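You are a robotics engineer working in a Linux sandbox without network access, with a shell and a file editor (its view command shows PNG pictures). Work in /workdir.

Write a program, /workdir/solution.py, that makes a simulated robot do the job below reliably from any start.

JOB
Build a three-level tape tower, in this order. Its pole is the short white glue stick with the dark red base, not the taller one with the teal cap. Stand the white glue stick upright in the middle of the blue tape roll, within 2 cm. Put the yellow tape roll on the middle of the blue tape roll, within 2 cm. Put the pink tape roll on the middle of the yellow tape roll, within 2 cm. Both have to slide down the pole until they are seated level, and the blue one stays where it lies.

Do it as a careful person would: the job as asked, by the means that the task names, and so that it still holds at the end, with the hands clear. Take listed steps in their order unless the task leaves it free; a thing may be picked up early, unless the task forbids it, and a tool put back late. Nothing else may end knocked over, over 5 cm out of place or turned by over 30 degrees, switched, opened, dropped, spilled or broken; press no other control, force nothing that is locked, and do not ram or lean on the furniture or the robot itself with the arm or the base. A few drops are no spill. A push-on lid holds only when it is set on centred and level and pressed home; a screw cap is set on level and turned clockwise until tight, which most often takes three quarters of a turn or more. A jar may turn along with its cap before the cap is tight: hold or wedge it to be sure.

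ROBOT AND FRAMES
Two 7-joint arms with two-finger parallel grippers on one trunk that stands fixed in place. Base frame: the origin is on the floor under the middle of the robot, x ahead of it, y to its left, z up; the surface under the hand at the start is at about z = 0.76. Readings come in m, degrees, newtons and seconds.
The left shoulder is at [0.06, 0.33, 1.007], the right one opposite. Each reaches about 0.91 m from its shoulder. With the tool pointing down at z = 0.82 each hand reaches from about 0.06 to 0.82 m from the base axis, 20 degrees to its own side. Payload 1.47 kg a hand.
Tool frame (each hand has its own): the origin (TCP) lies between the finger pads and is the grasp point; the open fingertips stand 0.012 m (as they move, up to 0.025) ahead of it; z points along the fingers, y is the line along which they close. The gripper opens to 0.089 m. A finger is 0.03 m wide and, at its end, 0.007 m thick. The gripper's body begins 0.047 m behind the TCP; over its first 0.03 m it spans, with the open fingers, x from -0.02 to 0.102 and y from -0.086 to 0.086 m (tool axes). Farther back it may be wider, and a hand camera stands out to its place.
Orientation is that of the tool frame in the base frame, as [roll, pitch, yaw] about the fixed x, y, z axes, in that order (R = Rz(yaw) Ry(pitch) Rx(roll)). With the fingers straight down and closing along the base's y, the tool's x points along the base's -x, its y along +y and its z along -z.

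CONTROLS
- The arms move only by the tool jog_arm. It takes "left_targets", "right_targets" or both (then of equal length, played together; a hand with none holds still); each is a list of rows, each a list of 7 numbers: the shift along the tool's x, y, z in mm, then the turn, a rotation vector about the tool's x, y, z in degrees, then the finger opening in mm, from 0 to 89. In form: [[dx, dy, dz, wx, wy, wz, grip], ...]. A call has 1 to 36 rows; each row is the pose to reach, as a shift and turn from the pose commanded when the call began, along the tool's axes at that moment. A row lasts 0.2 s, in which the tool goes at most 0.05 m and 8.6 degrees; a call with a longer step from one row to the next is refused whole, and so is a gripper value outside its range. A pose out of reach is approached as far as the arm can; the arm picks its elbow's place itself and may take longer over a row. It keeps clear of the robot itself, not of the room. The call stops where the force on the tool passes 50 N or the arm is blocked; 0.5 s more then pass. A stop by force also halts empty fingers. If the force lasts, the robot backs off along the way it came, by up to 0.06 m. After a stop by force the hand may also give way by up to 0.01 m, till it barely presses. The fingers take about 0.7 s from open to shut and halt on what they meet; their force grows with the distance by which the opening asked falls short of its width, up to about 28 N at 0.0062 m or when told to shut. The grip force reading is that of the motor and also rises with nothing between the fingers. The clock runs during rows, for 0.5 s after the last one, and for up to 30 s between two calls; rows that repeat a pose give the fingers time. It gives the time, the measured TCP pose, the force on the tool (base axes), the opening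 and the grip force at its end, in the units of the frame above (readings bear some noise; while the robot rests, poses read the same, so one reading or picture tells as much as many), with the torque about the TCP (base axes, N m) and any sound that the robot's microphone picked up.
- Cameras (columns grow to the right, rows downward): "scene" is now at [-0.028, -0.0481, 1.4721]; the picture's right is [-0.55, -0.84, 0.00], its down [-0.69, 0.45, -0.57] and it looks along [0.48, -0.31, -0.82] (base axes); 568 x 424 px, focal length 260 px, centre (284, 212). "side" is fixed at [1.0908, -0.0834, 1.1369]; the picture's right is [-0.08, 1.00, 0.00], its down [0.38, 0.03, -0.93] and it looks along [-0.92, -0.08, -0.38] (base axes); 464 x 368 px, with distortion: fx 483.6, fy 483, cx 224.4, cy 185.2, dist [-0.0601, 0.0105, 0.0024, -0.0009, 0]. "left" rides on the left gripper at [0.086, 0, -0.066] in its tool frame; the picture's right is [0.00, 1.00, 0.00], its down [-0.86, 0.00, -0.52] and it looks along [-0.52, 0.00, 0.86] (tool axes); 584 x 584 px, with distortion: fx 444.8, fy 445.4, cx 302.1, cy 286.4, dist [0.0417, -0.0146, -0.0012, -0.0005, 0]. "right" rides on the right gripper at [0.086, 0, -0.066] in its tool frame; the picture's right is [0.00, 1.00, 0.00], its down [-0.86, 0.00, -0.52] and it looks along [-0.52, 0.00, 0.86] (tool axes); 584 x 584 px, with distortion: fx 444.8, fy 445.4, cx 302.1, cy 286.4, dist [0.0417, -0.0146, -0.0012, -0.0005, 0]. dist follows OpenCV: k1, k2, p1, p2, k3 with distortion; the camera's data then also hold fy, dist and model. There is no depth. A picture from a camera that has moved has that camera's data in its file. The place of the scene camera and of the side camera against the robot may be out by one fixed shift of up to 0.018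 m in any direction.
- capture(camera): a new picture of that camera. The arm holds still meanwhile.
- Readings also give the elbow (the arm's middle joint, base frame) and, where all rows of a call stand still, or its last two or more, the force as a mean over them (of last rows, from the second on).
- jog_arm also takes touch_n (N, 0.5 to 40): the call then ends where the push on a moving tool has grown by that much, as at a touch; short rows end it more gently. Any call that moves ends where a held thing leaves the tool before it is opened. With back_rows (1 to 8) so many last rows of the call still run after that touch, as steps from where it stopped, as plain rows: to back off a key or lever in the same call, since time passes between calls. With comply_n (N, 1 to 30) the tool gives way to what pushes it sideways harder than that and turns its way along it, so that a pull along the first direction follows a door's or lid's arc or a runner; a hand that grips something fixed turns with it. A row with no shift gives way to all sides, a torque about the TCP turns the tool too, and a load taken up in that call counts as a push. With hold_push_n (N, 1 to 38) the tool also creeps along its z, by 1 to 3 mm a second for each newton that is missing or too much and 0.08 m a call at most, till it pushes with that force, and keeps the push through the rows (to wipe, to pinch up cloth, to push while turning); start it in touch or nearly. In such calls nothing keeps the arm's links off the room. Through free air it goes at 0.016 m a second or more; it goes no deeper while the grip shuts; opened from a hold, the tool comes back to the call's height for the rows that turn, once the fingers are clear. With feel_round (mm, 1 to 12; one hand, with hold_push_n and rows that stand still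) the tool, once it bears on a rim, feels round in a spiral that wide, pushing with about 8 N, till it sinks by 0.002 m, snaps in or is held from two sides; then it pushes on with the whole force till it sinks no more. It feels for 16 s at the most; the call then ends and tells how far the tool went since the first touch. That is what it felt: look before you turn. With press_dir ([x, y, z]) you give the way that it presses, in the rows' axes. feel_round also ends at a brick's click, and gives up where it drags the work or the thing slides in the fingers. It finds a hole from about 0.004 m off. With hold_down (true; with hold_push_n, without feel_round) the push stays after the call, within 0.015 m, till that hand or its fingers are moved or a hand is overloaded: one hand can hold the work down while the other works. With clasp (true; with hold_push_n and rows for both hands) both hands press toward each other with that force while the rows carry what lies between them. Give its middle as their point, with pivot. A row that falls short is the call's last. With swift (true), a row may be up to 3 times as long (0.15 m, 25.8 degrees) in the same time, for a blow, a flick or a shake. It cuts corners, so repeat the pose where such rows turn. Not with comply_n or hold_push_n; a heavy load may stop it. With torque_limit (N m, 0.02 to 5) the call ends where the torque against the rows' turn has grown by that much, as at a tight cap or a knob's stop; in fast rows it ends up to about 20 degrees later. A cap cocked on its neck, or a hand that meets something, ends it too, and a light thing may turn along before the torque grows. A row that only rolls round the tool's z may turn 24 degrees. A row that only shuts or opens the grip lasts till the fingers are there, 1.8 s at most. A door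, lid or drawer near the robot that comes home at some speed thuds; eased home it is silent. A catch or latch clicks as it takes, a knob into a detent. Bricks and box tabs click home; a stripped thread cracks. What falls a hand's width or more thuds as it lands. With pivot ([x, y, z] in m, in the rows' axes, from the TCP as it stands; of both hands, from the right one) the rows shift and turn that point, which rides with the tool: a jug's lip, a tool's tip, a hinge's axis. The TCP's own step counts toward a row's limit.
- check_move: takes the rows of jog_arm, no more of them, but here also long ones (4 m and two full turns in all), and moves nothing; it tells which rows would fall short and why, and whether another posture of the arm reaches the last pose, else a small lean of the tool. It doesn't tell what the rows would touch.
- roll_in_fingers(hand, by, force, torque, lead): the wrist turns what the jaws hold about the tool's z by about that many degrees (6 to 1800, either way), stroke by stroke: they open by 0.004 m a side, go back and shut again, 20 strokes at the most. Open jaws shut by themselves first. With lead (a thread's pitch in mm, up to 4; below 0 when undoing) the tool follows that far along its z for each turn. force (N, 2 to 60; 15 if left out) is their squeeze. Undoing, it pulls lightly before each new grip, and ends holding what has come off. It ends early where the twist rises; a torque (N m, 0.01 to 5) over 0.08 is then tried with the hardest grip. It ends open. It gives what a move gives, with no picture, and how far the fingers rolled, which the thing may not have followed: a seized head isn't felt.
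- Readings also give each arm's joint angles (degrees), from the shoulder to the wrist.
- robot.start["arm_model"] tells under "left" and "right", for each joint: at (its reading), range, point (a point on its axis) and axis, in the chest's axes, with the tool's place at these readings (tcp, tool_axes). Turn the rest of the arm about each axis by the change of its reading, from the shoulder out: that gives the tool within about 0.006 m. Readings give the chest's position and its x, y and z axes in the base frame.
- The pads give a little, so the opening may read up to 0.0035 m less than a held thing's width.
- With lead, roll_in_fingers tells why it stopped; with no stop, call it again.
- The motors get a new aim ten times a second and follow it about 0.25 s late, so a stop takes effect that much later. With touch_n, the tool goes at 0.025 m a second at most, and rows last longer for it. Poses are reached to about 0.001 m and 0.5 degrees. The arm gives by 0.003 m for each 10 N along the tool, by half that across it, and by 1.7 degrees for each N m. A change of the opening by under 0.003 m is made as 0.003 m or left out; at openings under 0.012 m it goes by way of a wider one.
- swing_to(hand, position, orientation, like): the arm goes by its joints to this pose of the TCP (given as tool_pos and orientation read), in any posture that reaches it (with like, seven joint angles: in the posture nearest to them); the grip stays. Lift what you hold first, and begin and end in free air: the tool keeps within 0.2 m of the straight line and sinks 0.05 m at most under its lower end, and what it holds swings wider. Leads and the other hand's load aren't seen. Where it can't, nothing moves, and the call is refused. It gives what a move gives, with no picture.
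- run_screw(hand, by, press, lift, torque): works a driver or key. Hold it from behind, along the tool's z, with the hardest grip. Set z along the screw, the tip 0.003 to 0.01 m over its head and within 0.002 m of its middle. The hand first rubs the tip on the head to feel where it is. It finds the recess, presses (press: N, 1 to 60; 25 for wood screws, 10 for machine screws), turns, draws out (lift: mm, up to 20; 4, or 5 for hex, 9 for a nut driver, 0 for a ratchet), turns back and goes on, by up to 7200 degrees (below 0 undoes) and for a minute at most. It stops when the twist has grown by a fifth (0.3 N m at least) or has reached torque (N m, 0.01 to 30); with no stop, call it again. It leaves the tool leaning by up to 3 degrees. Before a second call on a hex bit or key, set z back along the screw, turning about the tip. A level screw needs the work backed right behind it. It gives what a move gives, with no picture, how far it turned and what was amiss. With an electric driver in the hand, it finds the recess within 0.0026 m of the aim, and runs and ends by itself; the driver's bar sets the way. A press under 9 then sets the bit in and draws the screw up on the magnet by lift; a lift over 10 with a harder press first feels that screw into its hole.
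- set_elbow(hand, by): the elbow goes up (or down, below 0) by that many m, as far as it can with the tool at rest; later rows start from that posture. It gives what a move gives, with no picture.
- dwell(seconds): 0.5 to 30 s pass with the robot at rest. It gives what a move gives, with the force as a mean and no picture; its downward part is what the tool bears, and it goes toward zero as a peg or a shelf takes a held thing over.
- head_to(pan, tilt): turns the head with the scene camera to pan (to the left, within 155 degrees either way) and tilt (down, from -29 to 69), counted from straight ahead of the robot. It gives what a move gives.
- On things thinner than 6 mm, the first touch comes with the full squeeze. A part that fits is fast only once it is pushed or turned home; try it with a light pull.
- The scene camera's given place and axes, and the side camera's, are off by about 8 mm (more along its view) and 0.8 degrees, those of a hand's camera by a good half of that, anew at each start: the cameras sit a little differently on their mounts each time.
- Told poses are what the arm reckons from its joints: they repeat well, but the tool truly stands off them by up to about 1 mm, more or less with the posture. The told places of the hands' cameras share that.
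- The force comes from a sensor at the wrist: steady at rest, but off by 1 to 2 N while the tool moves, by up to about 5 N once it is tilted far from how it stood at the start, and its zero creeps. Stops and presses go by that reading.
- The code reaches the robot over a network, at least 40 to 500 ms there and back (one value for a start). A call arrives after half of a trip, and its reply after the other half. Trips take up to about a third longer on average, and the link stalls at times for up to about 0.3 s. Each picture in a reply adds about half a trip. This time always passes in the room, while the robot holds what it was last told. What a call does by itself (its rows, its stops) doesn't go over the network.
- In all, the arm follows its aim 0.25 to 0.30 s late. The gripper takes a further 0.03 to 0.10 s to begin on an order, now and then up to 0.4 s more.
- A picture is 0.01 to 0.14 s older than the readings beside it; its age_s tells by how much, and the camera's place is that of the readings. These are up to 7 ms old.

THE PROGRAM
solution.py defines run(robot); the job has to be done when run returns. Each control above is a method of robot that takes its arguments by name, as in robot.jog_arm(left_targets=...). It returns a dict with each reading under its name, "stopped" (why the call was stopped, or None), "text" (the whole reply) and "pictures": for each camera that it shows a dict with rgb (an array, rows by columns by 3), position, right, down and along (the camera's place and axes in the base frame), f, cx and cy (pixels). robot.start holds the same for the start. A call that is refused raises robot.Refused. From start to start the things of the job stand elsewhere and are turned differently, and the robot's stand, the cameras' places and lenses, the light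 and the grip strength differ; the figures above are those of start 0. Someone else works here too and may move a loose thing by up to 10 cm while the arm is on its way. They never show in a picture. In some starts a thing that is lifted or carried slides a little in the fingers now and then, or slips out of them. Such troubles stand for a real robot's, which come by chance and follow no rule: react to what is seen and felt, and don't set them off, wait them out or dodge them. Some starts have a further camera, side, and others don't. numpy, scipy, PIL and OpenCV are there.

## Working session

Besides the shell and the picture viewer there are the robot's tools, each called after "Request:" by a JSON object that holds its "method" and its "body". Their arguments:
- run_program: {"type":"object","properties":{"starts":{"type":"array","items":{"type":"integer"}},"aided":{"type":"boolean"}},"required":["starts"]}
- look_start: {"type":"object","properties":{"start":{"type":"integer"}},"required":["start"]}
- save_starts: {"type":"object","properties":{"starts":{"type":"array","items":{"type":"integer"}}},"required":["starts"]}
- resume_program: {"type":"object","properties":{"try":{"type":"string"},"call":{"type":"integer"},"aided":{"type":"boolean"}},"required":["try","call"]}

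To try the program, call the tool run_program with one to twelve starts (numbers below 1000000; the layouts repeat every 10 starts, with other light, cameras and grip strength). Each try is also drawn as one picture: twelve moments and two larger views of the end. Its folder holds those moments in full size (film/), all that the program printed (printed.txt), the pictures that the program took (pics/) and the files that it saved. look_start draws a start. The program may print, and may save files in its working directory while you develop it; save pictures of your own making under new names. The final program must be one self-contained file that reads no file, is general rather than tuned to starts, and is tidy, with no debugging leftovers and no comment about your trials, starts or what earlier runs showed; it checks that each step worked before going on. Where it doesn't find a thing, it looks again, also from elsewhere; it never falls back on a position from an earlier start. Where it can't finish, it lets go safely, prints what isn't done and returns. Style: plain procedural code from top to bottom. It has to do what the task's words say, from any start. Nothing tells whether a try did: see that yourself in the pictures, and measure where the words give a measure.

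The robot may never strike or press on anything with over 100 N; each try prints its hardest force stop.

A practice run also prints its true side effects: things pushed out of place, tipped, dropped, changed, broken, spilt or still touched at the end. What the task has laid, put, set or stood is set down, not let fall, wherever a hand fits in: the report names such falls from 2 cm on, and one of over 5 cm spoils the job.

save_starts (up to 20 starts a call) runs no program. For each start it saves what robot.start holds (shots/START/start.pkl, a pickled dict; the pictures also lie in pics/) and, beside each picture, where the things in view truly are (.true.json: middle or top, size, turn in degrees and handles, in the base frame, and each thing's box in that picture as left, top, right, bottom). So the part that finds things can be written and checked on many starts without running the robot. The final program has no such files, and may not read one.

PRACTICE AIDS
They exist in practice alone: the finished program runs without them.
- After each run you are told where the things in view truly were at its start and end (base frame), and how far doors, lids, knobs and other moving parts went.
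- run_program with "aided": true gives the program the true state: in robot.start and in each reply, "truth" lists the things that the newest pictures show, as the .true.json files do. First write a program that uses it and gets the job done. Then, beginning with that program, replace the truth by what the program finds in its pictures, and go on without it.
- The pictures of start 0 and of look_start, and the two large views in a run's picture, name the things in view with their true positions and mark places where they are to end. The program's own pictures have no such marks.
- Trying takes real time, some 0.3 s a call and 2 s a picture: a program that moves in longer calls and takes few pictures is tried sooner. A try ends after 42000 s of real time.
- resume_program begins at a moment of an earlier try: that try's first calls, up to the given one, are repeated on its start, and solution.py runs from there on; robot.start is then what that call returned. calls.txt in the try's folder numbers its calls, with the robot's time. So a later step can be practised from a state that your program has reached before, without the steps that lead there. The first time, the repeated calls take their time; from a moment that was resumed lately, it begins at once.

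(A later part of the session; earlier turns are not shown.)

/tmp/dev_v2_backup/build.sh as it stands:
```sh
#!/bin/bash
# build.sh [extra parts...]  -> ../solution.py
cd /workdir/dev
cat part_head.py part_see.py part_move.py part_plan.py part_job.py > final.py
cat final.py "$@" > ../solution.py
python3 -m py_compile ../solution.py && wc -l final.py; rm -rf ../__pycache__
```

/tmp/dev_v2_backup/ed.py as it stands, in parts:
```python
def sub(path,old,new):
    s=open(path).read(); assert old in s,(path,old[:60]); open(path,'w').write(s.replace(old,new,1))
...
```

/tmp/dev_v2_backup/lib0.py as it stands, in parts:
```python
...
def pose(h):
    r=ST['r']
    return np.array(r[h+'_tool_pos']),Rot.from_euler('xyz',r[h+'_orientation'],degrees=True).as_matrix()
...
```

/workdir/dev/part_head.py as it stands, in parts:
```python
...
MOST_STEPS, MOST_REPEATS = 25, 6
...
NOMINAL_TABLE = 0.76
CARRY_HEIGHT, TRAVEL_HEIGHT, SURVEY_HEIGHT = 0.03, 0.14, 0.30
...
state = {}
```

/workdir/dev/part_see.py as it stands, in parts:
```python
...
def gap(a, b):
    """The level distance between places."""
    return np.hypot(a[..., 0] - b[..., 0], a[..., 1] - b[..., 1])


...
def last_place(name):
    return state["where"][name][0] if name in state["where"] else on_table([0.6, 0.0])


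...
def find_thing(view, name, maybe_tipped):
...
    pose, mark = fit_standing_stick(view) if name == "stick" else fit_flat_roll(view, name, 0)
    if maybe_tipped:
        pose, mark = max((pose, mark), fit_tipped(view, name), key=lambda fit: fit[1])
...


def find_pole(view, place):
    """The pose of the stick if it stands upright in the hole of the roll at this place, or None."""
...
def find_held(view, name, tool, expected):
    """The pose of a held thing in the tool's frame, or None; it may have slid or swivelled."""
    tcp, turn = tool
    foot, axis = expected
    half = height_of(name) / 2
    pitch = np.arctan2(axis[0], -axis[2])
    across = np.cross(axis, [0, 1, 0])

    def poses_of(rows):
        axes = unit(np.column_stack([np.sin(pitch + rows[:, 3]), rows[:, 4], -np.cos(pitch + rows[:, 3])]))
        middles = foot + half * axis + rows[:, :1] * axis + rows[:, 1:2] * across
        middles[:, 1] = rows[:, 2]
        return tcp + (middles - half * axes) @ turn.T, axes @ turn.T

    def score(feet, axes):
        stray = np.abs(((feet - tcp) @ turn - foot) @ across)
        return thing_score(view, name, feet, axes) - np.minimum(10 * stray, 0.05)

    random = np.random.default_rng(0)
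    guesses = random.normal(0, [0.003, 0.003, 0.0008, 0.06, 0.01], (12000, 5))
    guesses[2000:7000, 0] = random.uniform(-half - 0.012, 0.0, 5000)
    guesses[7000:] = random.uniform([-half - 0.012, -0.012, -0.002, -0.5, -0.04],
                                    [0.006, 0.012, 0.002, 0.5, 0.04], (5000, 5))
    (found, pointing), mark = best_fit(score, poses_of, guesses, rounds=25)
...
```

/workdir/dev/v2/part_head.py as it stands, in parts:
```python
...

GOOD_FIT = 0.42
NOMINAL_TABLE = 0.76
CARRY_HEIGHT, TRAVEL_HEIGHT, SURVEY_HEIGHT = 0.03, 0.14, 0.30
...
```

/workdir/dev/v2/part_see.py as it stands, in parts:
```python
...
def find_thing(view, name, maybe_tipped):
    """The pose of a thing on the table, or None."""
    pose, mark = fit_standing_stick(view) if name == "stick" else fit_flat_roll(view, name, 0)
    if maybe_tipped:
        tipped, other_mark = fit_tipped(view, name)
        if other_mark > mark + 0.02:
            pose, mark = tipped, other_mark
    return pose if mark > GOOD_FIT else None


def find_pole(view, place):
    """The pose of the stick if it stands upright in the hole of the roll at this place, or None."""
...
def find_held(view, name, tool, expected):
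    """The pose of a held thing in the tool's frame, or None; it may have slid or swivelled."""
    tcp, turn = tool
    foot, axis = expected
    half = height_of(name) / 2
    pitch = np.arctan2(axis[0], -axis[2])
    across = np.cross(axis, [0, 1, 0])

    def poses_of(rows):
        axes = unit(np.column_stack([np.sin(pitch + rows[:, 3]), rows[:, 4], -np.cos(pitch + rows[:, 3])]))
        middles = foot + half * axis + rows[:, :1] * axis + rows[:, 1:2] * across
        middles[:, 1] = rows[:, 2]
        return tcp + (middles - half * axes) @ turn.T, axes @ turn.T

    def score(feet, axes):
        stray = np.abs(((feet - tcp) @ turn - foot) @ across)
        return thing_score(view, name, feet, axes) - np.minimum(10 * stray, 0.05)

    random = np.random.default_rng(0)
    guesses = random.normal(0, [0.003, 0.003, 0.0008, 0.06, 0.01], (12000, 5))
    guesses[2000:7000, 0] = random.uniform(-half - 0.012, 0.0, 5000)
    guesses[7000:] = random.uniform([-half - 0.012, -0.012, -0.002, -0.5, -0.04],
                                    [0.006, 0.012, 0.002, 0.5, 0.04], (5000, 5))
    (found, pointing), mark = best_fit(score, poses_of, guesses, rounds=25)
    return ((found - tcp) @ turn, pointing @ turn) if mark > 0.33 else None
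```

```bash
cd /workdir/dev && python3 - <<'EOF'
from ed import sub, between
sub('part_head.py','GOOD_FIT = 0.42\n','GOOD_FIT, FAIR_FIT = 0.42, 0.33\n')
sub('part_see.py','''    return pose if mark > GOOD_FIT else None


def find_pole''','''    expected = pose is not None and name in state["where"] and gap(pose[0], last_place(name)) < 0.005
    return pose if mark > (FAIR_FIT if expected else GOOD_FIT) else None


def find_pole''')
sub('part_see.py','if mark > 0.33 else None','if mark > FAIR_FIT else None')
sub('part_see.py','"""The pose of a thing on the table, or None."""','"""The pose of a thing on the table, or None; less evidence will do where it was seen before."""')
EOF
echo 'MODE = "lay"' > mode.py; ./build.sh part_dev.py part_fault.py mode.py
```

```text
1034 final.py
```

Request:
{"method": "run_program", "body": {"starts": [60,61,63,69], "aided": true}}

```text
start 60: the program ran to its end; ended at 213 s after 130 calls; force stops 0; side effects: none; picture: runs/015_start60/film.png
truly, at the start (base frame, m): empty glue stick middle [0.588, -0.257, 0.797], turned 156.0 degrees; white craft table top [0.85, 0.3, 0.76], turned -90.0 degrees; yellow washi tape middle [0.519, -0.156, 0.767], turned -119.0 degrees; blue washi tape middle [0.628, -0.16, 0.767], turned -90.0 degrees; pink washi tape middle [0.436, -0.076, 0.767], turned 11.0 degrees; green washi tape middle [0.57, 0.075, 0.767], turned -90.0 degrees; black ink pad lid middle [0.716, -0.435, 0.773], turned -74.0 degrees; black ink pad middle [0.716, -0.435, 0.767], turned -74.0 degrees; teal ink pad lid middle [0.707, -0.331, 0.773], turned -85.0 degrees; teal ink pad middle [0.707, -0.331, 0.767], turned -85.0 degrees; ink blending tool middle [0.72, -0.15, 0.797], turned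 -90.0 degrees; coral ink pad lid middle [0.712, -0.232, 0.773], turned -97.0 degrees; paste spatula middle [0.791, -0.072, 0.769], turned 6.0 degrees; coral ink pad middle [0.712, -0.232, 0.767], turned -97.0 degrees; leaf stamp middle [0.808, -0.472, 0.771], turned -10.0 degrees; amen stamp middle [0.788, -0.312, 0.771], turned -99.0 degrees
truly, at the end (base frame, m): empty glue stick middle [0.59, -0.125, 0.797], turned 78.0 degrees; white craft table top [0.85, 0.3, 0.76], turned -90.0 degrees; yellow washi tape middle [0.519, -0.156, 0.767], turned -119.0 degrees; blue washi tape middle [0.628, -0.16, 0.767], turned -90.0 degrees; pink washi tape middle [0.436, -0.076, 0.767], turned 11.0 degrees; black ink pad lid middle [0.716, -0.435, 0.773], turned -74.0 degrees; black ink pad middle [0.716, -0.435, 0.767], turned -74.0 degrees; teal ink pad lid middle [0.707, -0.331, 0.773], turned -85.0 degrees; teal ink pad middle [0.707, -0.331, 0.767], turned -85.0 degrees; coral ink pad lid middle [0.712, -0.232, 0.773], turned -97.0 degrees
68.6 Setback: made-up drop
102.9 Setback: the right hand did not get to where it was sent
137.1 Setback: the right hand did not get to where it was sent
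139.5 Setback: the right hand did not get to where it was sent
166.8 Setback: the right hand did not get to where it was sent
171.1 Setback: the right hand did not get to where it was sent
198.0 Setback: the right hand did not get to where it was sent
213.4 Not in place: the glue stick, the yellow roll, the pink roll

start 61: the program ran to its end; ended at 349 s after 200 calls; force stops 0; side effects: none; picture: runs/015_start61/film.png
truly, at the start (base frame, m): empty glue stick middle [0.756, -0.033, 0.797], turned -68.0 degrees; white craft table top [0.95, 0.3, 0.76], turned -90.0 degrees; yellow washi tape middle [0.559, 0.258, 0.767], turned -112.0 degrees; blue washi tape middle [0.617, -0.078, 0.767], turned -90.0 degrees; pink washi tape middle [0.518, -0.038, 0.767], turned 125.0 degrees; green washi tape middle [0.67, 0.34, 0.767], turned -90.0 degrees; coral ink pad lid middle [0.812, -0.232, 0.773], turned -97.0 degrees; coral ink pad middle [0.812, -0.232, 0.767], turned -97.0 degrees; ink blending tool middle [0.82, -0.15, 0.797], turned -90.0 degrees; teal ink pad lid middle [0.807, -0.331, 0.773], turned -85.0 degrees; teal ink pad middle [0.807, -0.331, 0.767], turned -85.0 degrees
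truly, at the end (base frame, m): empty glue stick middle [0.616, -0.079, 0.797], turned -139.0 degrees; white craft table top [0.95, 0.3, 0.76], turned -90.0 degrees; yellow washi tape middle [0.616, -0.08, 0.782], turned -141.0 degrees; blue washi tape middle [0.617, -0.078, 0.767], turned -90.0 degrees; pink washi tape middle [0.615, -0.079, 0.797], turned 91.0 degrees; green washi tape middle [0.67, 0.34, 0.767], turned -90.0 degrees
72.7 Setback: made-up drop
99.0 Setback: the glue stick has slipped in the fingers
122.2 Setback: the glue stick has slipped in the fingers
349.3 The tower stands.

start 63: the program ran to its end; ended at 610 s after 339 calls; force stops 0; side effects: none; picture: runs/015_start63/film.png
truly, at the start (base frame, m): empty glue stick middle [0.722, 0.013, 0.797], turned 82.0 degrees; white craft table top [0.85, 0.3, 0.76], turned -90.0 degrees; yellow washi tape middle [0.659, 0.199, 0.767], turned -13.0 degrees; blue washi tape middle [0.681, 0.098, 0.767], turned -90.0 degrees; pink washi tape middle [0.472, -0.087, 0.767], turned 173.0 degrees; green washi tape middle [0.483, 0.22, 0.767], turned -90.0 degrees; ink blending tool middle [0.72, -0.15, 0.797], turned -90.0 degrees; coral ink pad lid middle [0.712, -0.232, 0.773], turned -97.0 degrees; coral ink pad middle [0.712, -0.232, 0.767], turned -97.0 degrees; paste spatula middle [0.792, -0.072, 0.769], turned 6.0 degrees; teal ink pad lid middle [0.707, -0.331, 0.773], turned -85.0 degrees; teal ink pad middle [0.707, -0.331, 0.767], turned -85.0 degrees
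truly, at the end (base frame, m): empty glue stick middle [0.681, 0.098, 0.797], turned -102.0 degrees; white craft table top [0.85, 0.3, 0.76], turned -90.0 degrees; yellow washi tape middle [0.682, 0.097, 0.782], turned -40.0 degrees; blue washi tape middle [0.681, 0.098, 0.767], turned -90.0 degrees; pink washi tape middle [0.682, 0.099, 0.797], turned -138.0 degrees; green washi tape middle [0.483, 0.22, 0.767], turned -90.0 degrees; black ink pad lid middle [0.716, -0.435, 0.773], turned -74.0 degrees; heart print wing cutout middle [0.7, 0.531, 0.761], its own corners [[0.685, 0.552, 0.76], [0.676, 0.52, 0.761], [0.713, 0.497, 0.765], [0.727, 0.557, 0.76]], 100% lying open; black ink pad middle [0.716, -0.435, 0.767], turned -74.0 degrees; teal ink pad lid middle [0.707, -0.331, 0.773], turned -85.0 degrees; seven-leaf sprig cutout middle [0.709, 0.558, 0.762], its own corners [[0.682, 0.576, 0.763], [0.691, 0.55, 0.762], [0.727, 0.541, 0.762], [0.736, 0.563, 0.762]], 100% lying open; small lace butterfly middle [0.715, 0.54, 0.762], its own corners [[0.691, 0.56, 0.761], [0.691, 0.52, 0.762], [0.736, 0.511, 0.763], [0.741, 0.565, 0.761]], 100% lying open; teal ink pad middle [0.707, -0.331, 0.767], turned -85.0 degrees; long rose cutout middle [0.734, 0.548, 0.761], its own corners [[0.693, 0.576, 0.761], [0.721, 0.531, 0.761], [0.78, 0.526, 0.761], [0.716, 0.581, 0.761]], 100% lying open; spotted lace butterfly middle [0.746, 0.552, 0.763], its own corners [[0.724, 0.572, 0.763], [0.724, 0.532, 0.763], [0.765, 0.514, 0.763], [0.765, 0.59, 0.763]], 100% lying open; jar lid middle [0.785, 0.423, 0.809], turned -78.0 degrees
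96.5 Setback: made-up drop
164.4 Setback: the glue stick is not to be seen under the hand
609.9 The tower stands.

start 69: the program ran to its end; ended at 382 s after 244 calls; force stops 1, the hardest at 50 N; side effects: empty glue stick tipped; empty glue stick was dropped, not set down; empty glue stick was let fall 5 cm into its place; picture: runs/015_start69/film.png
truly, at the start (base frame, m): empty glue stick middle [0.782, 0.144, 0.797], turned 174.0 degrees; white craft table top [0.95, 0.3, 0.76], turned -90.0 degrees; yellow washi tape middle [0.555, 0.347, 0.767], turned -49.0 degrees; blue washi tape middle [0.712, 0.007, 0.767], turned -90.0 degrees; pink washi tape middle [0.631, -0.175, 0.767], turned -129.0 degrees; green washi tape middle [0.67, 0.286, 0.767], turned -90.0 degrees
truly, at the end (base frame, m): empty glue stick middle [0.647, 0.154, 0.77], turned -99.0 degrees; white craft table top [0.95, 0.3, 0.76], turned -90.0 degrees; yellow washi tape middle [0.555, 0.347, 0.767], turned -49.0 degrees; blue washi tape middle [0.712, 0.007, 0.767], turned -90.0 degrees; pink washi tape middle [0.631, -0.175, 0.767], turned -129.0 degrees; green washi tape middle [0.67, 0.286, 0.767], turned -90.0 degrees; ink blending tool middle [0.82, -0.15, 0.797], turned -90.0 degrees; paste spatula middle [0.892, -0.072, 0.769], turned 6.0 degrees; rainbow binder page middle [0.955, 0.121, 0.761], its own corners [[0.85, 0.194, 0.761], [0.85, 0.048, 0.761], [1.06, 0.048, 0.761], [1.06, 0.194, 0.761]], 100% lying open; coral ink pad lid middle [0.812, -0.232, 0.773], turned -97.0 degrees; coral ink pad middle [0.812, -0.232, 0.767], turned -97.0 degrees; leaf stencil middle [0.94, 0.271, 0.761], its own corners [[0.86, 0.344, 0.761],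 [0.867, 0.191, 0.762], [1.019, 0.198, 0.762], [1.012, 0.351, 0.762]], 100% lying open; tall verse card middle [0.948, 0.267, 0.761], its own corners [[0.901, 0.303, 0.761], [0.901, 0.23, 0.761], [0.995, 0.23, 0.761], [0.995, 0.303, 0.761]], 100% lying open; striped binder page middle [0.952, 0.266, 0.761], its own corners [[0.845, 0.337, 0.761], [0.85, 0.189, 0.762], [1.059, 0.196, 0.761], [1.054, 0.344, 0.761]], 100% lying open
88.3 Setback: made-up drop
257.8 Setback: the right hand did not get to where it was sent
259.7 Setback: the right hand did not get to where it was sent
288.3 Setback: the left hand was stopped on its way
302.8 Setback: the left hand did not get to where it was sent
302.8 Setback: there is no room to put the glue stick down
313.8 Setback: it found no way there; nothing moved
318.4 Setback: it found no way there; nothing moved
322.9 Setback: it found no way there; nothing moved
327.4 Setback: it found no way there; nothing moved
332.1 Setback: it found no way there; nothing moved
336.6 Setback: it found no way there; nothing moved
341.1 Setback: it found no way there; nothing moved
349.3 Setback: the left hand was stopped on its way
363.0 Setback: it found no way there; nothing moved
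367.4 Setback: the left hand did not get to where it was sent
368.5 Setback: row 1 steps farther than a row can; nothing moved
369.7 Setback: row 1 steps farther than a row can; nothing moved
370.8 Setback: row 1 steps farther than a row can; nothing moved
372.0 Setback: row 1 steps farther than a row can; nothing moved
373.2 Setback: row 1 steps farther than a row can; nothing moved
374.4 Setback: row 1 steps farther than a row can; nothing moved
375.5 Setback: row 1 steps farther than a row can; nothing moved
382.0 Setback: row 1 steps farther than a row can; nothing moved
382.0 Not in place: the glue stick, the yellow roll, the pink roll
```

```bash
cd /workdir; ls dev runs | head -100; wc -l dev/part_*.py; cat dev/build.sh
```

```text
dev:
aided1.py
build.sh
common.py
crops.py
ed.py
final.py
fk.py
lib0.py
mode.py
mounts.pkl
old_head.py
old_see.py
part_dev.py
part_fault.py
part_head.py
part_job.py
part_move.py
part_plan.py
part_see.py
relief.py
sheet.py
stats.py
summ.py
t10.py
t2.py
t3.py
t4.py
t5.py
t6.py
t7.py
t8.py
t9.py
t_see.py
v1
v2

runs:
002_start0
003_start9
004_start9
005_start9
006_start0
006_start1
006_start2
006_start3
006_start4
006_start5
006_start6
006_start7
006_start8
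007_start3
007_start7
008_start10
008_start11
008_start12
008_start14
008_start15
008_start16
008_start17
008_start18
008_start19
008_start27
009_start21
009_start22
009_start24
010_start31
010_start32
010_start36
011_start40
011_start43
011_start45
012_start44
012_start47
012_start48
012_start49
013_start50
013_start51
013_start53
013_start56
014_start51
015_start60
015_start61
015_start63
015_start69
   60 dev/part_dev.py
   35 dev/part_fault.py
   40 dev/part_head.py
  208 dev/part_job.py
  251 dev/part_move.py
  197 dev/part_plan.py
  338 dev/part_see.py
 1129 total
#!/bin/bash
# build.sh [extra parts...]  -> ../solution.py
cd /workdir/dev
cat part_head.py part_see.py part_move.py part_plan.py part_job.py > final.py
cat final.py "$@" > ../solution.py
python3 -m py_compile ../solution.py && wc -l final.py; rm -rf ../__pycache__
```

```bash
cd /workdir/dev; cat part_head.py part_see.py
```

```text
"""Builds a tape tower: the glue stick into the blue roll, then the yellow and the pink roll over it.

Lengths are in metres and angles in degrees. A thing's pose is a pair: the middle of its
underside and its axis. A hand's stance is five numbers: the place of its TCP, its heading (the
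side that its camera is on) and its tilt (how far the fingers lean toward that side).
A step that finds something amiss raises RuntimeError; run() then empties the hand and looks anew.
"""
import cv2
import numpy as np
from scipy.optimize import least_squares
from scipy.spatial.transform import Rotation

UP = np.array([0.0, 0.0, 1.0])
RISE = np.array([0.0, 0.0, 1.0, 0.0, 0.0])
SIDE = {"left": 1.0, "right": -1.0}

ROLL_RADIUS, CORE_RADIUS, HOLE_RADIUS, ROLL_HEIGHT = 0.0212, 0.017, 0.0152, 0.015
STICK_RADIUS, MOUTH_RADIUS = 0.0095, 0.0074
BAND_HEIGHT, BODY_HEIGHT, SCREW_HEIGHT, STICK_HEIGHT = 0.0093, 0.060, 0.073, 0.074
ROLLS = ("blue", "yellow", "pink", "green")
PIECES = ("stick", "yellow", "pink")
TITLES = {"stick": "the glue stick", **{name: f"the {name} roll" for name in ROLLS}}

# Colours as log(red / green) and log(blue / green) against the white of the table,
# then the share of that colour which is still too pale to count.
TINTS = {"blue": (-0.36, 0.10, 0.0), "yellow": (0.29, -0.79, 0.38), "pink": (0.26, -0.05, 0.0),
         "green": (-0.28, -0.10, 0.0), "red": (0.62, -0.18, 0.15)}

MOST_STEPS, MOST_REPEATS = 25, 6
GOOD_FIT, FAIR_FIT = 0.42, 0.33
NOMINAL_TABLE = 0.76
CARRY_HEIGHT, TRAVEL_HEIGHT, SURVEY_HEIGHT = 0.03, 0.14, 0.30
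STANDOFF = 0.04
WIDE_OPEN = 0.089
CELL = 0.005
CELLS = np.stack(np.meshgrid(np.arange(0.3, 1.0, CELL), np.arange(-0.6, 0.6, CELL), 0.0, indexing="ij"), -1)[:, :, 0]

state = {}


# ---------------------------------------------------------------- small helpers

def require(condition, complaint):
    if not condition:
        raise RuntimeError(complaint)


def succeeds(step, *arguments):
    """Runs a step and tells whether it went through; its complaint, if any, is printed and kept."""
    try:
        step(*arguments)
    except (RuntimeError, state["robot"].Refused) as complaint:
        print("Setback:", complaint)
        state["complaints"].append(str(complaint))
        return False
    return True


def unit(vectors):
    return vectors / np.maximum(np.linalg.norm(vectors, axis=-1, keepdims=True), 1e-9)


def gap(a, b):
    """The level distance between places."""
    return np.hypot(a[..., 0] - b[..., 0], a[..., 1] - b[..., 1])


def bearing(angle):
    return np.array([np.cos(np.radians(angle)), np.sin(np.radians(angle)), 0.0])


def grid(*ranges):
    return np.stack(np.meshgrid(*ranges, indexing="ij"), -1).reshape(-1, len(ranges))


def on_table(place, height=0.0):
    return np.array([place[0], place[1], state["table"] + height])


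def height_of(name):
    return STICK_HEIGHT if name == "stick" else ROLL_HEIGHT


def radius_of(name):
    return STICK_RADIUS if name == "stick" else ROLL_RADIUS


def last_place(name):
    return state["where"][name][0] if name in state["where"] else on_table([0.6, 0.0])


def is_tipped(name):
    return state["where"][name][1][2] < 0.99


def middle_of(name):
    foot, axis = state["where"][name]
    return foot + height_of(name) / 2 * axis


# ---------------------------------------------------------------- pictures

def tint_map(chroma, name):
    """How much each pixel has the named colour, from 0 to 1."""
    red, blue, pale = TINTS[name]
    size = np.hypot(red, blue)
    strength = (chroma[0] * red + chroma[1] * blue) / size ** 2
    stray = (chroma[0] * blue - chroma[1] * red) / size / (0.04 + 0.16 * size)
    excess = np.clip(strength - (3.0 if name == "red" else 1.5), 0, None) / 0.3
    share = np.clip((strength - pale) / (0.9 - pale), 0, 1)
    return (share * np.exp(-0.5 * (stray ** 2 + excess ** 2))).astype(np.float32)


def make_view(picture, hand):
    """Turns a hand camera's picture into colour maps, with the camera's corrected pose."""
    rgb = picture["rgb"].astype(np.float32)
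    some = rgb[::4, ::4].reshape(-1, 3)
    white = np.median(some[some.sum(1) >= np.percentile(some.sum(1), 70)], axis=0)
    log = np.log(cv2.GaussianBlur(rgb, (0, 0), 0.7) / white + 0.03)
    chroma = [cv2.GaussianBlur(log[..., k] - log[..., 1], (0, 0), 0.7) for k in (0, 2)]
    view = {name: tint_map(chroma, name) for name in TINTS}
    view["light"] = log.mean(2)
    view["colour"] = np.hypot(*chroma)
    edges = np.abs(cv2.GaussianBlur(view["light"], (0, 0), 1.2) - cv2.GaussianBlur(view["light"], (0, 0), 3))
    plain = ((view["colour"] < 0.1) & (view["light"] > -0.6) & (edges < 0.025)).astype(np.uint8)
    _, labels = cv2.connectedComponents(cv2.erode(plain, np.ones((3, 3))))
    view["bare"] = (labels == 1 + np.bincount(labels.ravel(), minlength=2)[1:].argmax()).astype(np.float32)
    view["lens"] = np.array([[picture["f"], 0, picture["cx"]],
                             [0, picture.get("fy", picture["f"]), picture["cy"]], [0, 0, 1]])
    view["dist"] = np.array(picture.get("dist", np.zeros(5)), float)
    view["told"] = (np.array(picture["position"]),
                    np.array([picture["right"], picture["down"], picture["along"]]))
    view["eye"], view["axes"] = corrected(view["told"], state["mount"].get(hand, np.zeros(6)))
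    return view


def corrected(told, mount):
    """A camera's place and axes, given its mount's shift and turn in the camera's own frame."""
    eye, axes = told
    return eye + mount[:3] @ axes, Rotation.from_rotvec(mount[3:]).as_matrix() @ axes


def pixels(view, points):
    local = ((points - view["eye"]) @ view["axes"].T).astype(np.float32)
    depth = np.maximum(local[..., 2], 1e-3)
    x, y = np.clip(local[..., 0] / depth, -1.2, 1.2), np.clip(local[..., 1] / depth, -1.2, 1.2)
    k1, k2, p1, p2, k3 = view["dist"].tolist()
    (fx, _, cx), (_, fy, cy), _ = view["lens"].tolist()
    r2 = x * x + y * y
    gain = 1 + r2 * (k1 + r2 * (k2 + r2 * k3))
    return (cx + fx * (x * gain + 2 * p1 * x * y + p2 * (r2 + 2 * x * x)),
            cy + fy * (y * gain + p1 * (r2 + 2 * y * y) + 2 * p2 * x * y))


def sample(view, channel, points):
    """The values of a map where a table of points appears; NaN outside the picture."""
    return cv2.remap(view[channel], *pixels(view, points), cv2.INTER_LINEAR, borderValue=np.nan)


def cast(view, pixel, height):
    """The point at this height that is seen at a pixel."""
    x, y = cv2.undistortPoints(np.array([[pixel]], float), view["lens"], view["dist"])[0, 0]
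    ray = np.array([x, y, 1.0]) @ view["axes"]
    return view["eye"] + ray * (height - view["eye"][2]) / min(ray[2], -1e-3)


def patches(view, name, least, most, strength=0.45):
    """The middle pixels of the patches of a colour whose area on the table is within bounds."""
    _, _, stats, middles = cv2.connectedComponentsWithStats((view[name] > strength).astype(np.uint8))
    found = []
    for k in 1 + np.argsort(-stats[1:, 4])[:60]:
        spot = cast(view, middles[k], state["table"])
        area = stats[k, 4] * ((spot - view["eye"]) @ view["axes"][2] / view["lens"][0, 0]) ** 2
        if least < area < most and spot[0] > 0.2 and np.hypot(*spot[:2]) < 1.1:
            found.append(middles[k])
    return found


# ---------------------------------------------------------------- fitting shapes

def circle(view, feet, axes, height, radius, angles):
    """Points and tangents of a circle about each pose's axis; angle 0 faces the camera."""
    across = unit(np.cross(axes, view["eye"] - feet) + 1e-8)[:, None]
    toward = np.cross(across, axes[:, None])
    cos, sin = np.cos(np.radians(angles))[:, None], np.sin(np.radians(angles))[:, None]
    middles = feet[:, None] + axes[:, None] * np.reshape(height, (-1, 1))
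    return middles + radius * (toward * cos + across * sin), across * cos - toward * sin


def step_across(view, channel, points, tangents):
    """How much higher a map is just inside an outline than just outside it."""
    rays = points - view["eye"]
    width = np.maximum(0.0003, 1.3 * np.linalg.norm(rays, axis=-1, keepdims=True) / view["lens"][0, 0])
    out = unit(np.cross(rays, tangents)) * width
    return np.nan_to_num(sample(view, channel, points - out) - sample(view, channel, points + out))


def flank_steps(view, channel, feet, axes, heights):
    """The steps of a map across the stick's two long sides at these heights."""
    sides = np.repeat([1, -1], len(heights))
    points, _ = circle(view, feet, axes, np.tile(heights, 2), STICK_RADIUS, 87 * sides)
    return step_across(view, channel, points, axes[:, None] * sides[:, None])


def mean_on(view, channel, points):
    return np.nan_to_num(sample(view, channel, points)).mean(1)


def roll_score(view, name, feet, axes):
    """How well a roll of this colour at each pose explains the picture; near 1 at the best."""
    around, near = np.arange(0, 360, 12), np.arange(-66, 67, 12)
    top = (view, feet, axes, ROLL_HEIGHT)
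    face = (mean_on(view, name, circle(*top, (CORE_RADIUS + ROLL_RADIUS) / 2, around)[0])
            - mean_on(view, name, circle(*top, HOLE_RADIUS - 0.002, around)[0]))
    core = -step_across(view, name, *circle(*top, CORE_RADIUS, around)).mean(1)
    back = step_across(view, name, *circle(*top, ROLL_RADIUS, np.arange(90, 271, 12))).mean(1)
    front = step_across(view, name, *circle(view, feet, axes, 0.0, ROLL_RADIUS, near)).mean(1)
    hole = np.clip(-step_across(view, "light", *circle(*top, HOLE_RADIUS, near + 180)), -0.6, 0.6).mean(1)
    return 0.3 * face + 0.35 * core + 0.25 * back + 0.1 * front + 0.3 * hole


def mouth_score(view, feet, axes):
    """Evidence of the stick's open top: a dark mouth in a bright rim, with a red screw."""
    around = np.arange(0, 360, 15)
    rim = circle(view, feet, axes, STICK_HEIGHT, MOUTH_RADIUS, around)
    rim = np.tanh(-step_across(view, "light", *rim) / 0.25).mean(1)
    top = (view, feet, axes, SCREW_HEIGHT)
    screw = (mean_on(view, "red", circle(*top, 0.0008, around[::4])[0])
             - 2 * mean_on(view, "red", circle(*top, 0.004, np.arange(60, 301, 30))[0]))
    return 0.65 * rim + 0.35 * screw


def band_score(view, feet, axes):
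    """Evidence of the stick's red base under a colourless, light body."""
    near = np.arange(-66, 67, 12)
    wall = (view, feet, axes)
    front, back = (step_across(view, "red", *circle(*wall, 0.0, STICK_RADIUS, near + turn)) for turn in (0, 180))
    lower = np.where(np.sum((view["eye"] - feet) * axes, axis=1) > 0, front.mean(1), -back.mean(1))
    upper = -step_across(view, "red", *circle(*wall, BAND_HEIGHT, STICK_RADIUS, near)).mean(1)
    middle = mean_on(view, "red", circle(*wall, BAND_HEIGHT / 2, STICK_RADIUS, near)[0])
    ends = flank_steps(view, "red", feet, axes, np.linspace(0.002, BAND_HEIGHT - 0.002, 3)).mean(1)
    body = circle(*wall, np.linspace(0.013, 0.022, 4), STICK_RADIUS, [-30, 30, -10, 10])[0]
    stained = np.clip(mean_on(view, "colour", body) - 0.15, 0, 0.5)
    return 0.3 * lower + 0.3 * upper + 0.2 * middle + 0.3 * ends - stained


def thing_score(view, name, feet, axes):
    if name != "stick":
        return roll_score(view, name, feet, axes)
    flanks = flank_steps(view, "light", feet, axes, np.linspace(0.012, BODY_HEIGHT - 0.003, 10))
    flanks = np.abs(np.tanh(flanks / 0.15).reshape(len(feet), 4, 5).mean(2)).mean(1)
    facing = np.sum(unit(view["eye"] - feet - STICK_HEIGHT * axes) * axes, axis=1)
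    shown = np.clip((facing - 0.15) / 0.35, 0, 1)
    return (0.5 * shown * mouth_score(view, feet, axes) + (0.7 - 0.2 * shown) * band_score(view, feet, axes)
            + 0.15 * flanks)


def best_fit(score, poses_of, guesses, rounds=10):
    """Breeds the best rows of parameters among the guesses; gives the winner's pose and score."""
    random = np.random.default_rng(0)
    marks = np.concatenate([score(*poses_of(part)) for part in np.array_split(guesses, len(guesses) // 3000 + 1)])
    for _ in range(rounds):
        keep = np.argsort(-marks)[:20]
        guesses, marks = guesses[keep], marks[keep]
        parent, a, b, c, d = random.integers(len(keep), size=(5, 100))
        young = (guesses[parent // 3] + random.normal(0, 0.4, (100, 1)) * (guesses[a] - guesses[b])
                 + random.normal(0, 0.2, (100, 1)) * (guesses[c] - guesses[d]))
        guesses, marks = np.vstack([guesses, young]), np.concatenate([marks, score(*poses_of(young))])
    feet, axes = poses_of(guesses[[marks.argmax()]])
    return (feet[0], axes[0]), float(marks.max())


def fit_upright(score, seeds, span, pitch):
    """The best upright pose near any of the seeds, at that seed's height."""
    if not len(seeds):
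        return None, 0.0
    steps = np.arange(-span, span + 1e-6, pitch)
    guesses = (np.array(seeds)[:, None] + grid(steps, steps, [0.0])).reshape(-1, 3)
    return best_fit(score, lambda rows: (rows, np.tile(UP, (len(rows), 1))), guesses)


def fit_flat_roll(view, name, level):
    """The best pose, and its score, of a roll that lies flat on so many other rolls."""
    top = state["table"] + (level + 1) * ROLL_HEIGHT
    seeds = [cast(view, pixel, top) - ROLL_HEIGHT * UP for pixel in patches(view, name, 1.0e-4, 4e-3)[:6]]
    return fit_upright(lambda *poses: roll_score(view, name, *poses), seeds, 0.014, 0.002)


def fit_standing_stick(view):
    """The best pose, and its score, of the standing stick; its red screw and base give the leads."""
    seeds = []
    for pixel in patches(view, "red", 2e-6, 4e-4) + patches(view, "red", 2e-6, 1e-4, 0.15):
        seeds.append(cast(view, pixel, state["table"] + SCREW_HEIGHT) - SCREW_HEIGHT * UP)
        band = cast(view, pixel, state["table"] + BAND_HEIGHT / 2) - BAND_HEIGHT / 2 * UP
        seeds.append(band + 0.007 * unit((band - view["eye"]) * [1, 1, 0]))
    return fit_upright(lambda *poses: thing_score(view, "stick", *poses), seeds, 0.003, 0.001)


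def fit_tipped(view, name):
    """The best pose, and its score, of a thing that lies on its side or leans on something."""
    radius, random = radius_of(name), np.random.default_rng(0)

    def poses_of(rows):
        toward, lean = np.radians(rows[:, 2]), np.radians(np.clip(rows[:, 3], 14, 115))
        axes = np.column_stack([np.sin(lean) * np.cos(toward), np.sin(lean) * np.sin(toward), np.cos(lean)])
        heights = state["table"] + radius * np.sin(lean) + height_of(name) * np.maximum(0, -np.cos(lean))
        return np.column_stack([rows[:, :2] - BAND_HEIGHT / 2 * axes[:, :2], heights]), axes

    def score(feet, axes):
        return thing_score(view, name, feet, axes) - 0.04 * (np.abs(axes[:, 2]) > 0.001)

    def fit_near(place, spread, towards, leans):
        rows = np.column_stack([random.normal(place[:2], spread, (2000, 2)),
                                random.uniform(*towards, 2000), random.uniform(*leans, 2000)])
        return best_fit(score, poses_of, rows, rounds=15)

    def refit(pose, spread):
        foot, axis = pose
        toward, lean = np.degrees([np.arctan2(axis[1], axis[0]), np.arccos(axis[2])])
        leeway = np.array([-3000, 3000]) * spread
        return fit_near(foot + BAND_HEIGHT / 2 * axis, spread, toward + leeway, lean + leeway * (abs(axis[2]) > 0.001))

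    fits = [refit(state["where"].get(name, (last_place(name), UP)), 0.002)]
    if name == "stick":
        lies = ((0.010, (90, 90)), (0.016, (90, 90)), (0.013, (60, 82)), (0.033, (100, 115)))
        fits += [fit_near(cast(view, pixel, state["table"] + height), 0.002, (0, 360), leans)
                 for pixel in patches(view, "red", 5e-5, 8e-4)[:5] for height, leans in lies]
        fits.append(fit_near(last_place("blue"), 0.003, (0, 360), (14, 46)))
    else:
        fits += [fit_near(cast(view, pixel, state["table"] + radius), 0.007, (0, 360), leans)
                 for pixel in patches(view, name, 1.0e-4, 4e-3)[:3] for leans in ((14, 45), (45, 80), (90, 90))]
    for spread in (0.003, 0.001):
        fits.append(refit(max(fits, key=lambda fit: fit[1])[0], spread))
    return max(fits, key=lambda fit: fit[1])


def find_thing(view, name, maybe_tipped):
    """The pose of a thing on the table, or None; less evidence will do where it was seen before."""
    pose, mark = fit_standing_stick(view) if name == "stick" else fit_flat_roll(view, name, 0)
    if maybe_tipped:
        pose, mark = max((pose, mark), fit_tipped(view, name), key=lambda fit: fit[1])
    expected = pose is not None and name in state["where"] and gap(pose[0], last_place(name)) < 0.005
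    return pose if mark > (FAIR_FIT if expected else GOOD_FIT) else None


def find_pole(view, place):
    """The pose of the stick if it stands upright in the hole of the roll at this place, or None."""
    pose, mark = fit_upright(lambda *poses: mouth_score(view, *poses), [on_table(place)], 0.012, 0.001)
    return pose if mark > 0.5 and gap(pose[0], place) < 0.009 else None


def find_held(view, name, tool, expected):
    """The pose of a held thing in the tool's frame, or None; it may have slid or swivelled."""
    tcp, turn = tool
    foot, axis = expected
    half = height_of(name) / 2
    pitch = np.arctan2(axis[0], -axis[2])
    across = np.cross(axis, [0, 1, 0])

    def poses_of(rows):
        axes = unit(np.column_stack([np.sin(pitch + rows[:, 3]), rows[:, 4], -np.cos(pitch + rows[:, 3])]))
        middles = foot + half * axis + rows[:, :1] * axis + rows[:, 1:2] * across
        middles[:, 1] = rows[:, 2]
        return tcp + (middles - half * axes) @ turn.T, axes @ turn.T

    def score(feet, axes):
        stray = np.abs(((feet - tcp) @ turn - foot) @ across)
        return thing_score(view, name, feet, axes) - np.minimum(10 * stray, 0.05)

    random = np.random.default_rng(0)
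    guesses = random.normal(0, [0.003, 0.003, 0.0008, 0.06, 0.01], (12000, 5))
    guesses[2000:7000, 0] = random.uniform(-half - 0.012, 0.0, 5000)
    guesses[7000:] = random.uniform([-half - 0.012, -0.012, -0.002, -0.5, -0.04],
                                    [0.006, 0.012, 0.002, 0.5, 0.04], (5000, 5))
    (found, pointing), mark = best_fit(score, poses_of, guesses, rounds=25)
    return ((found - tcp) @ turn, pointing @ turn) if mark > FAIR_FIT else None
```

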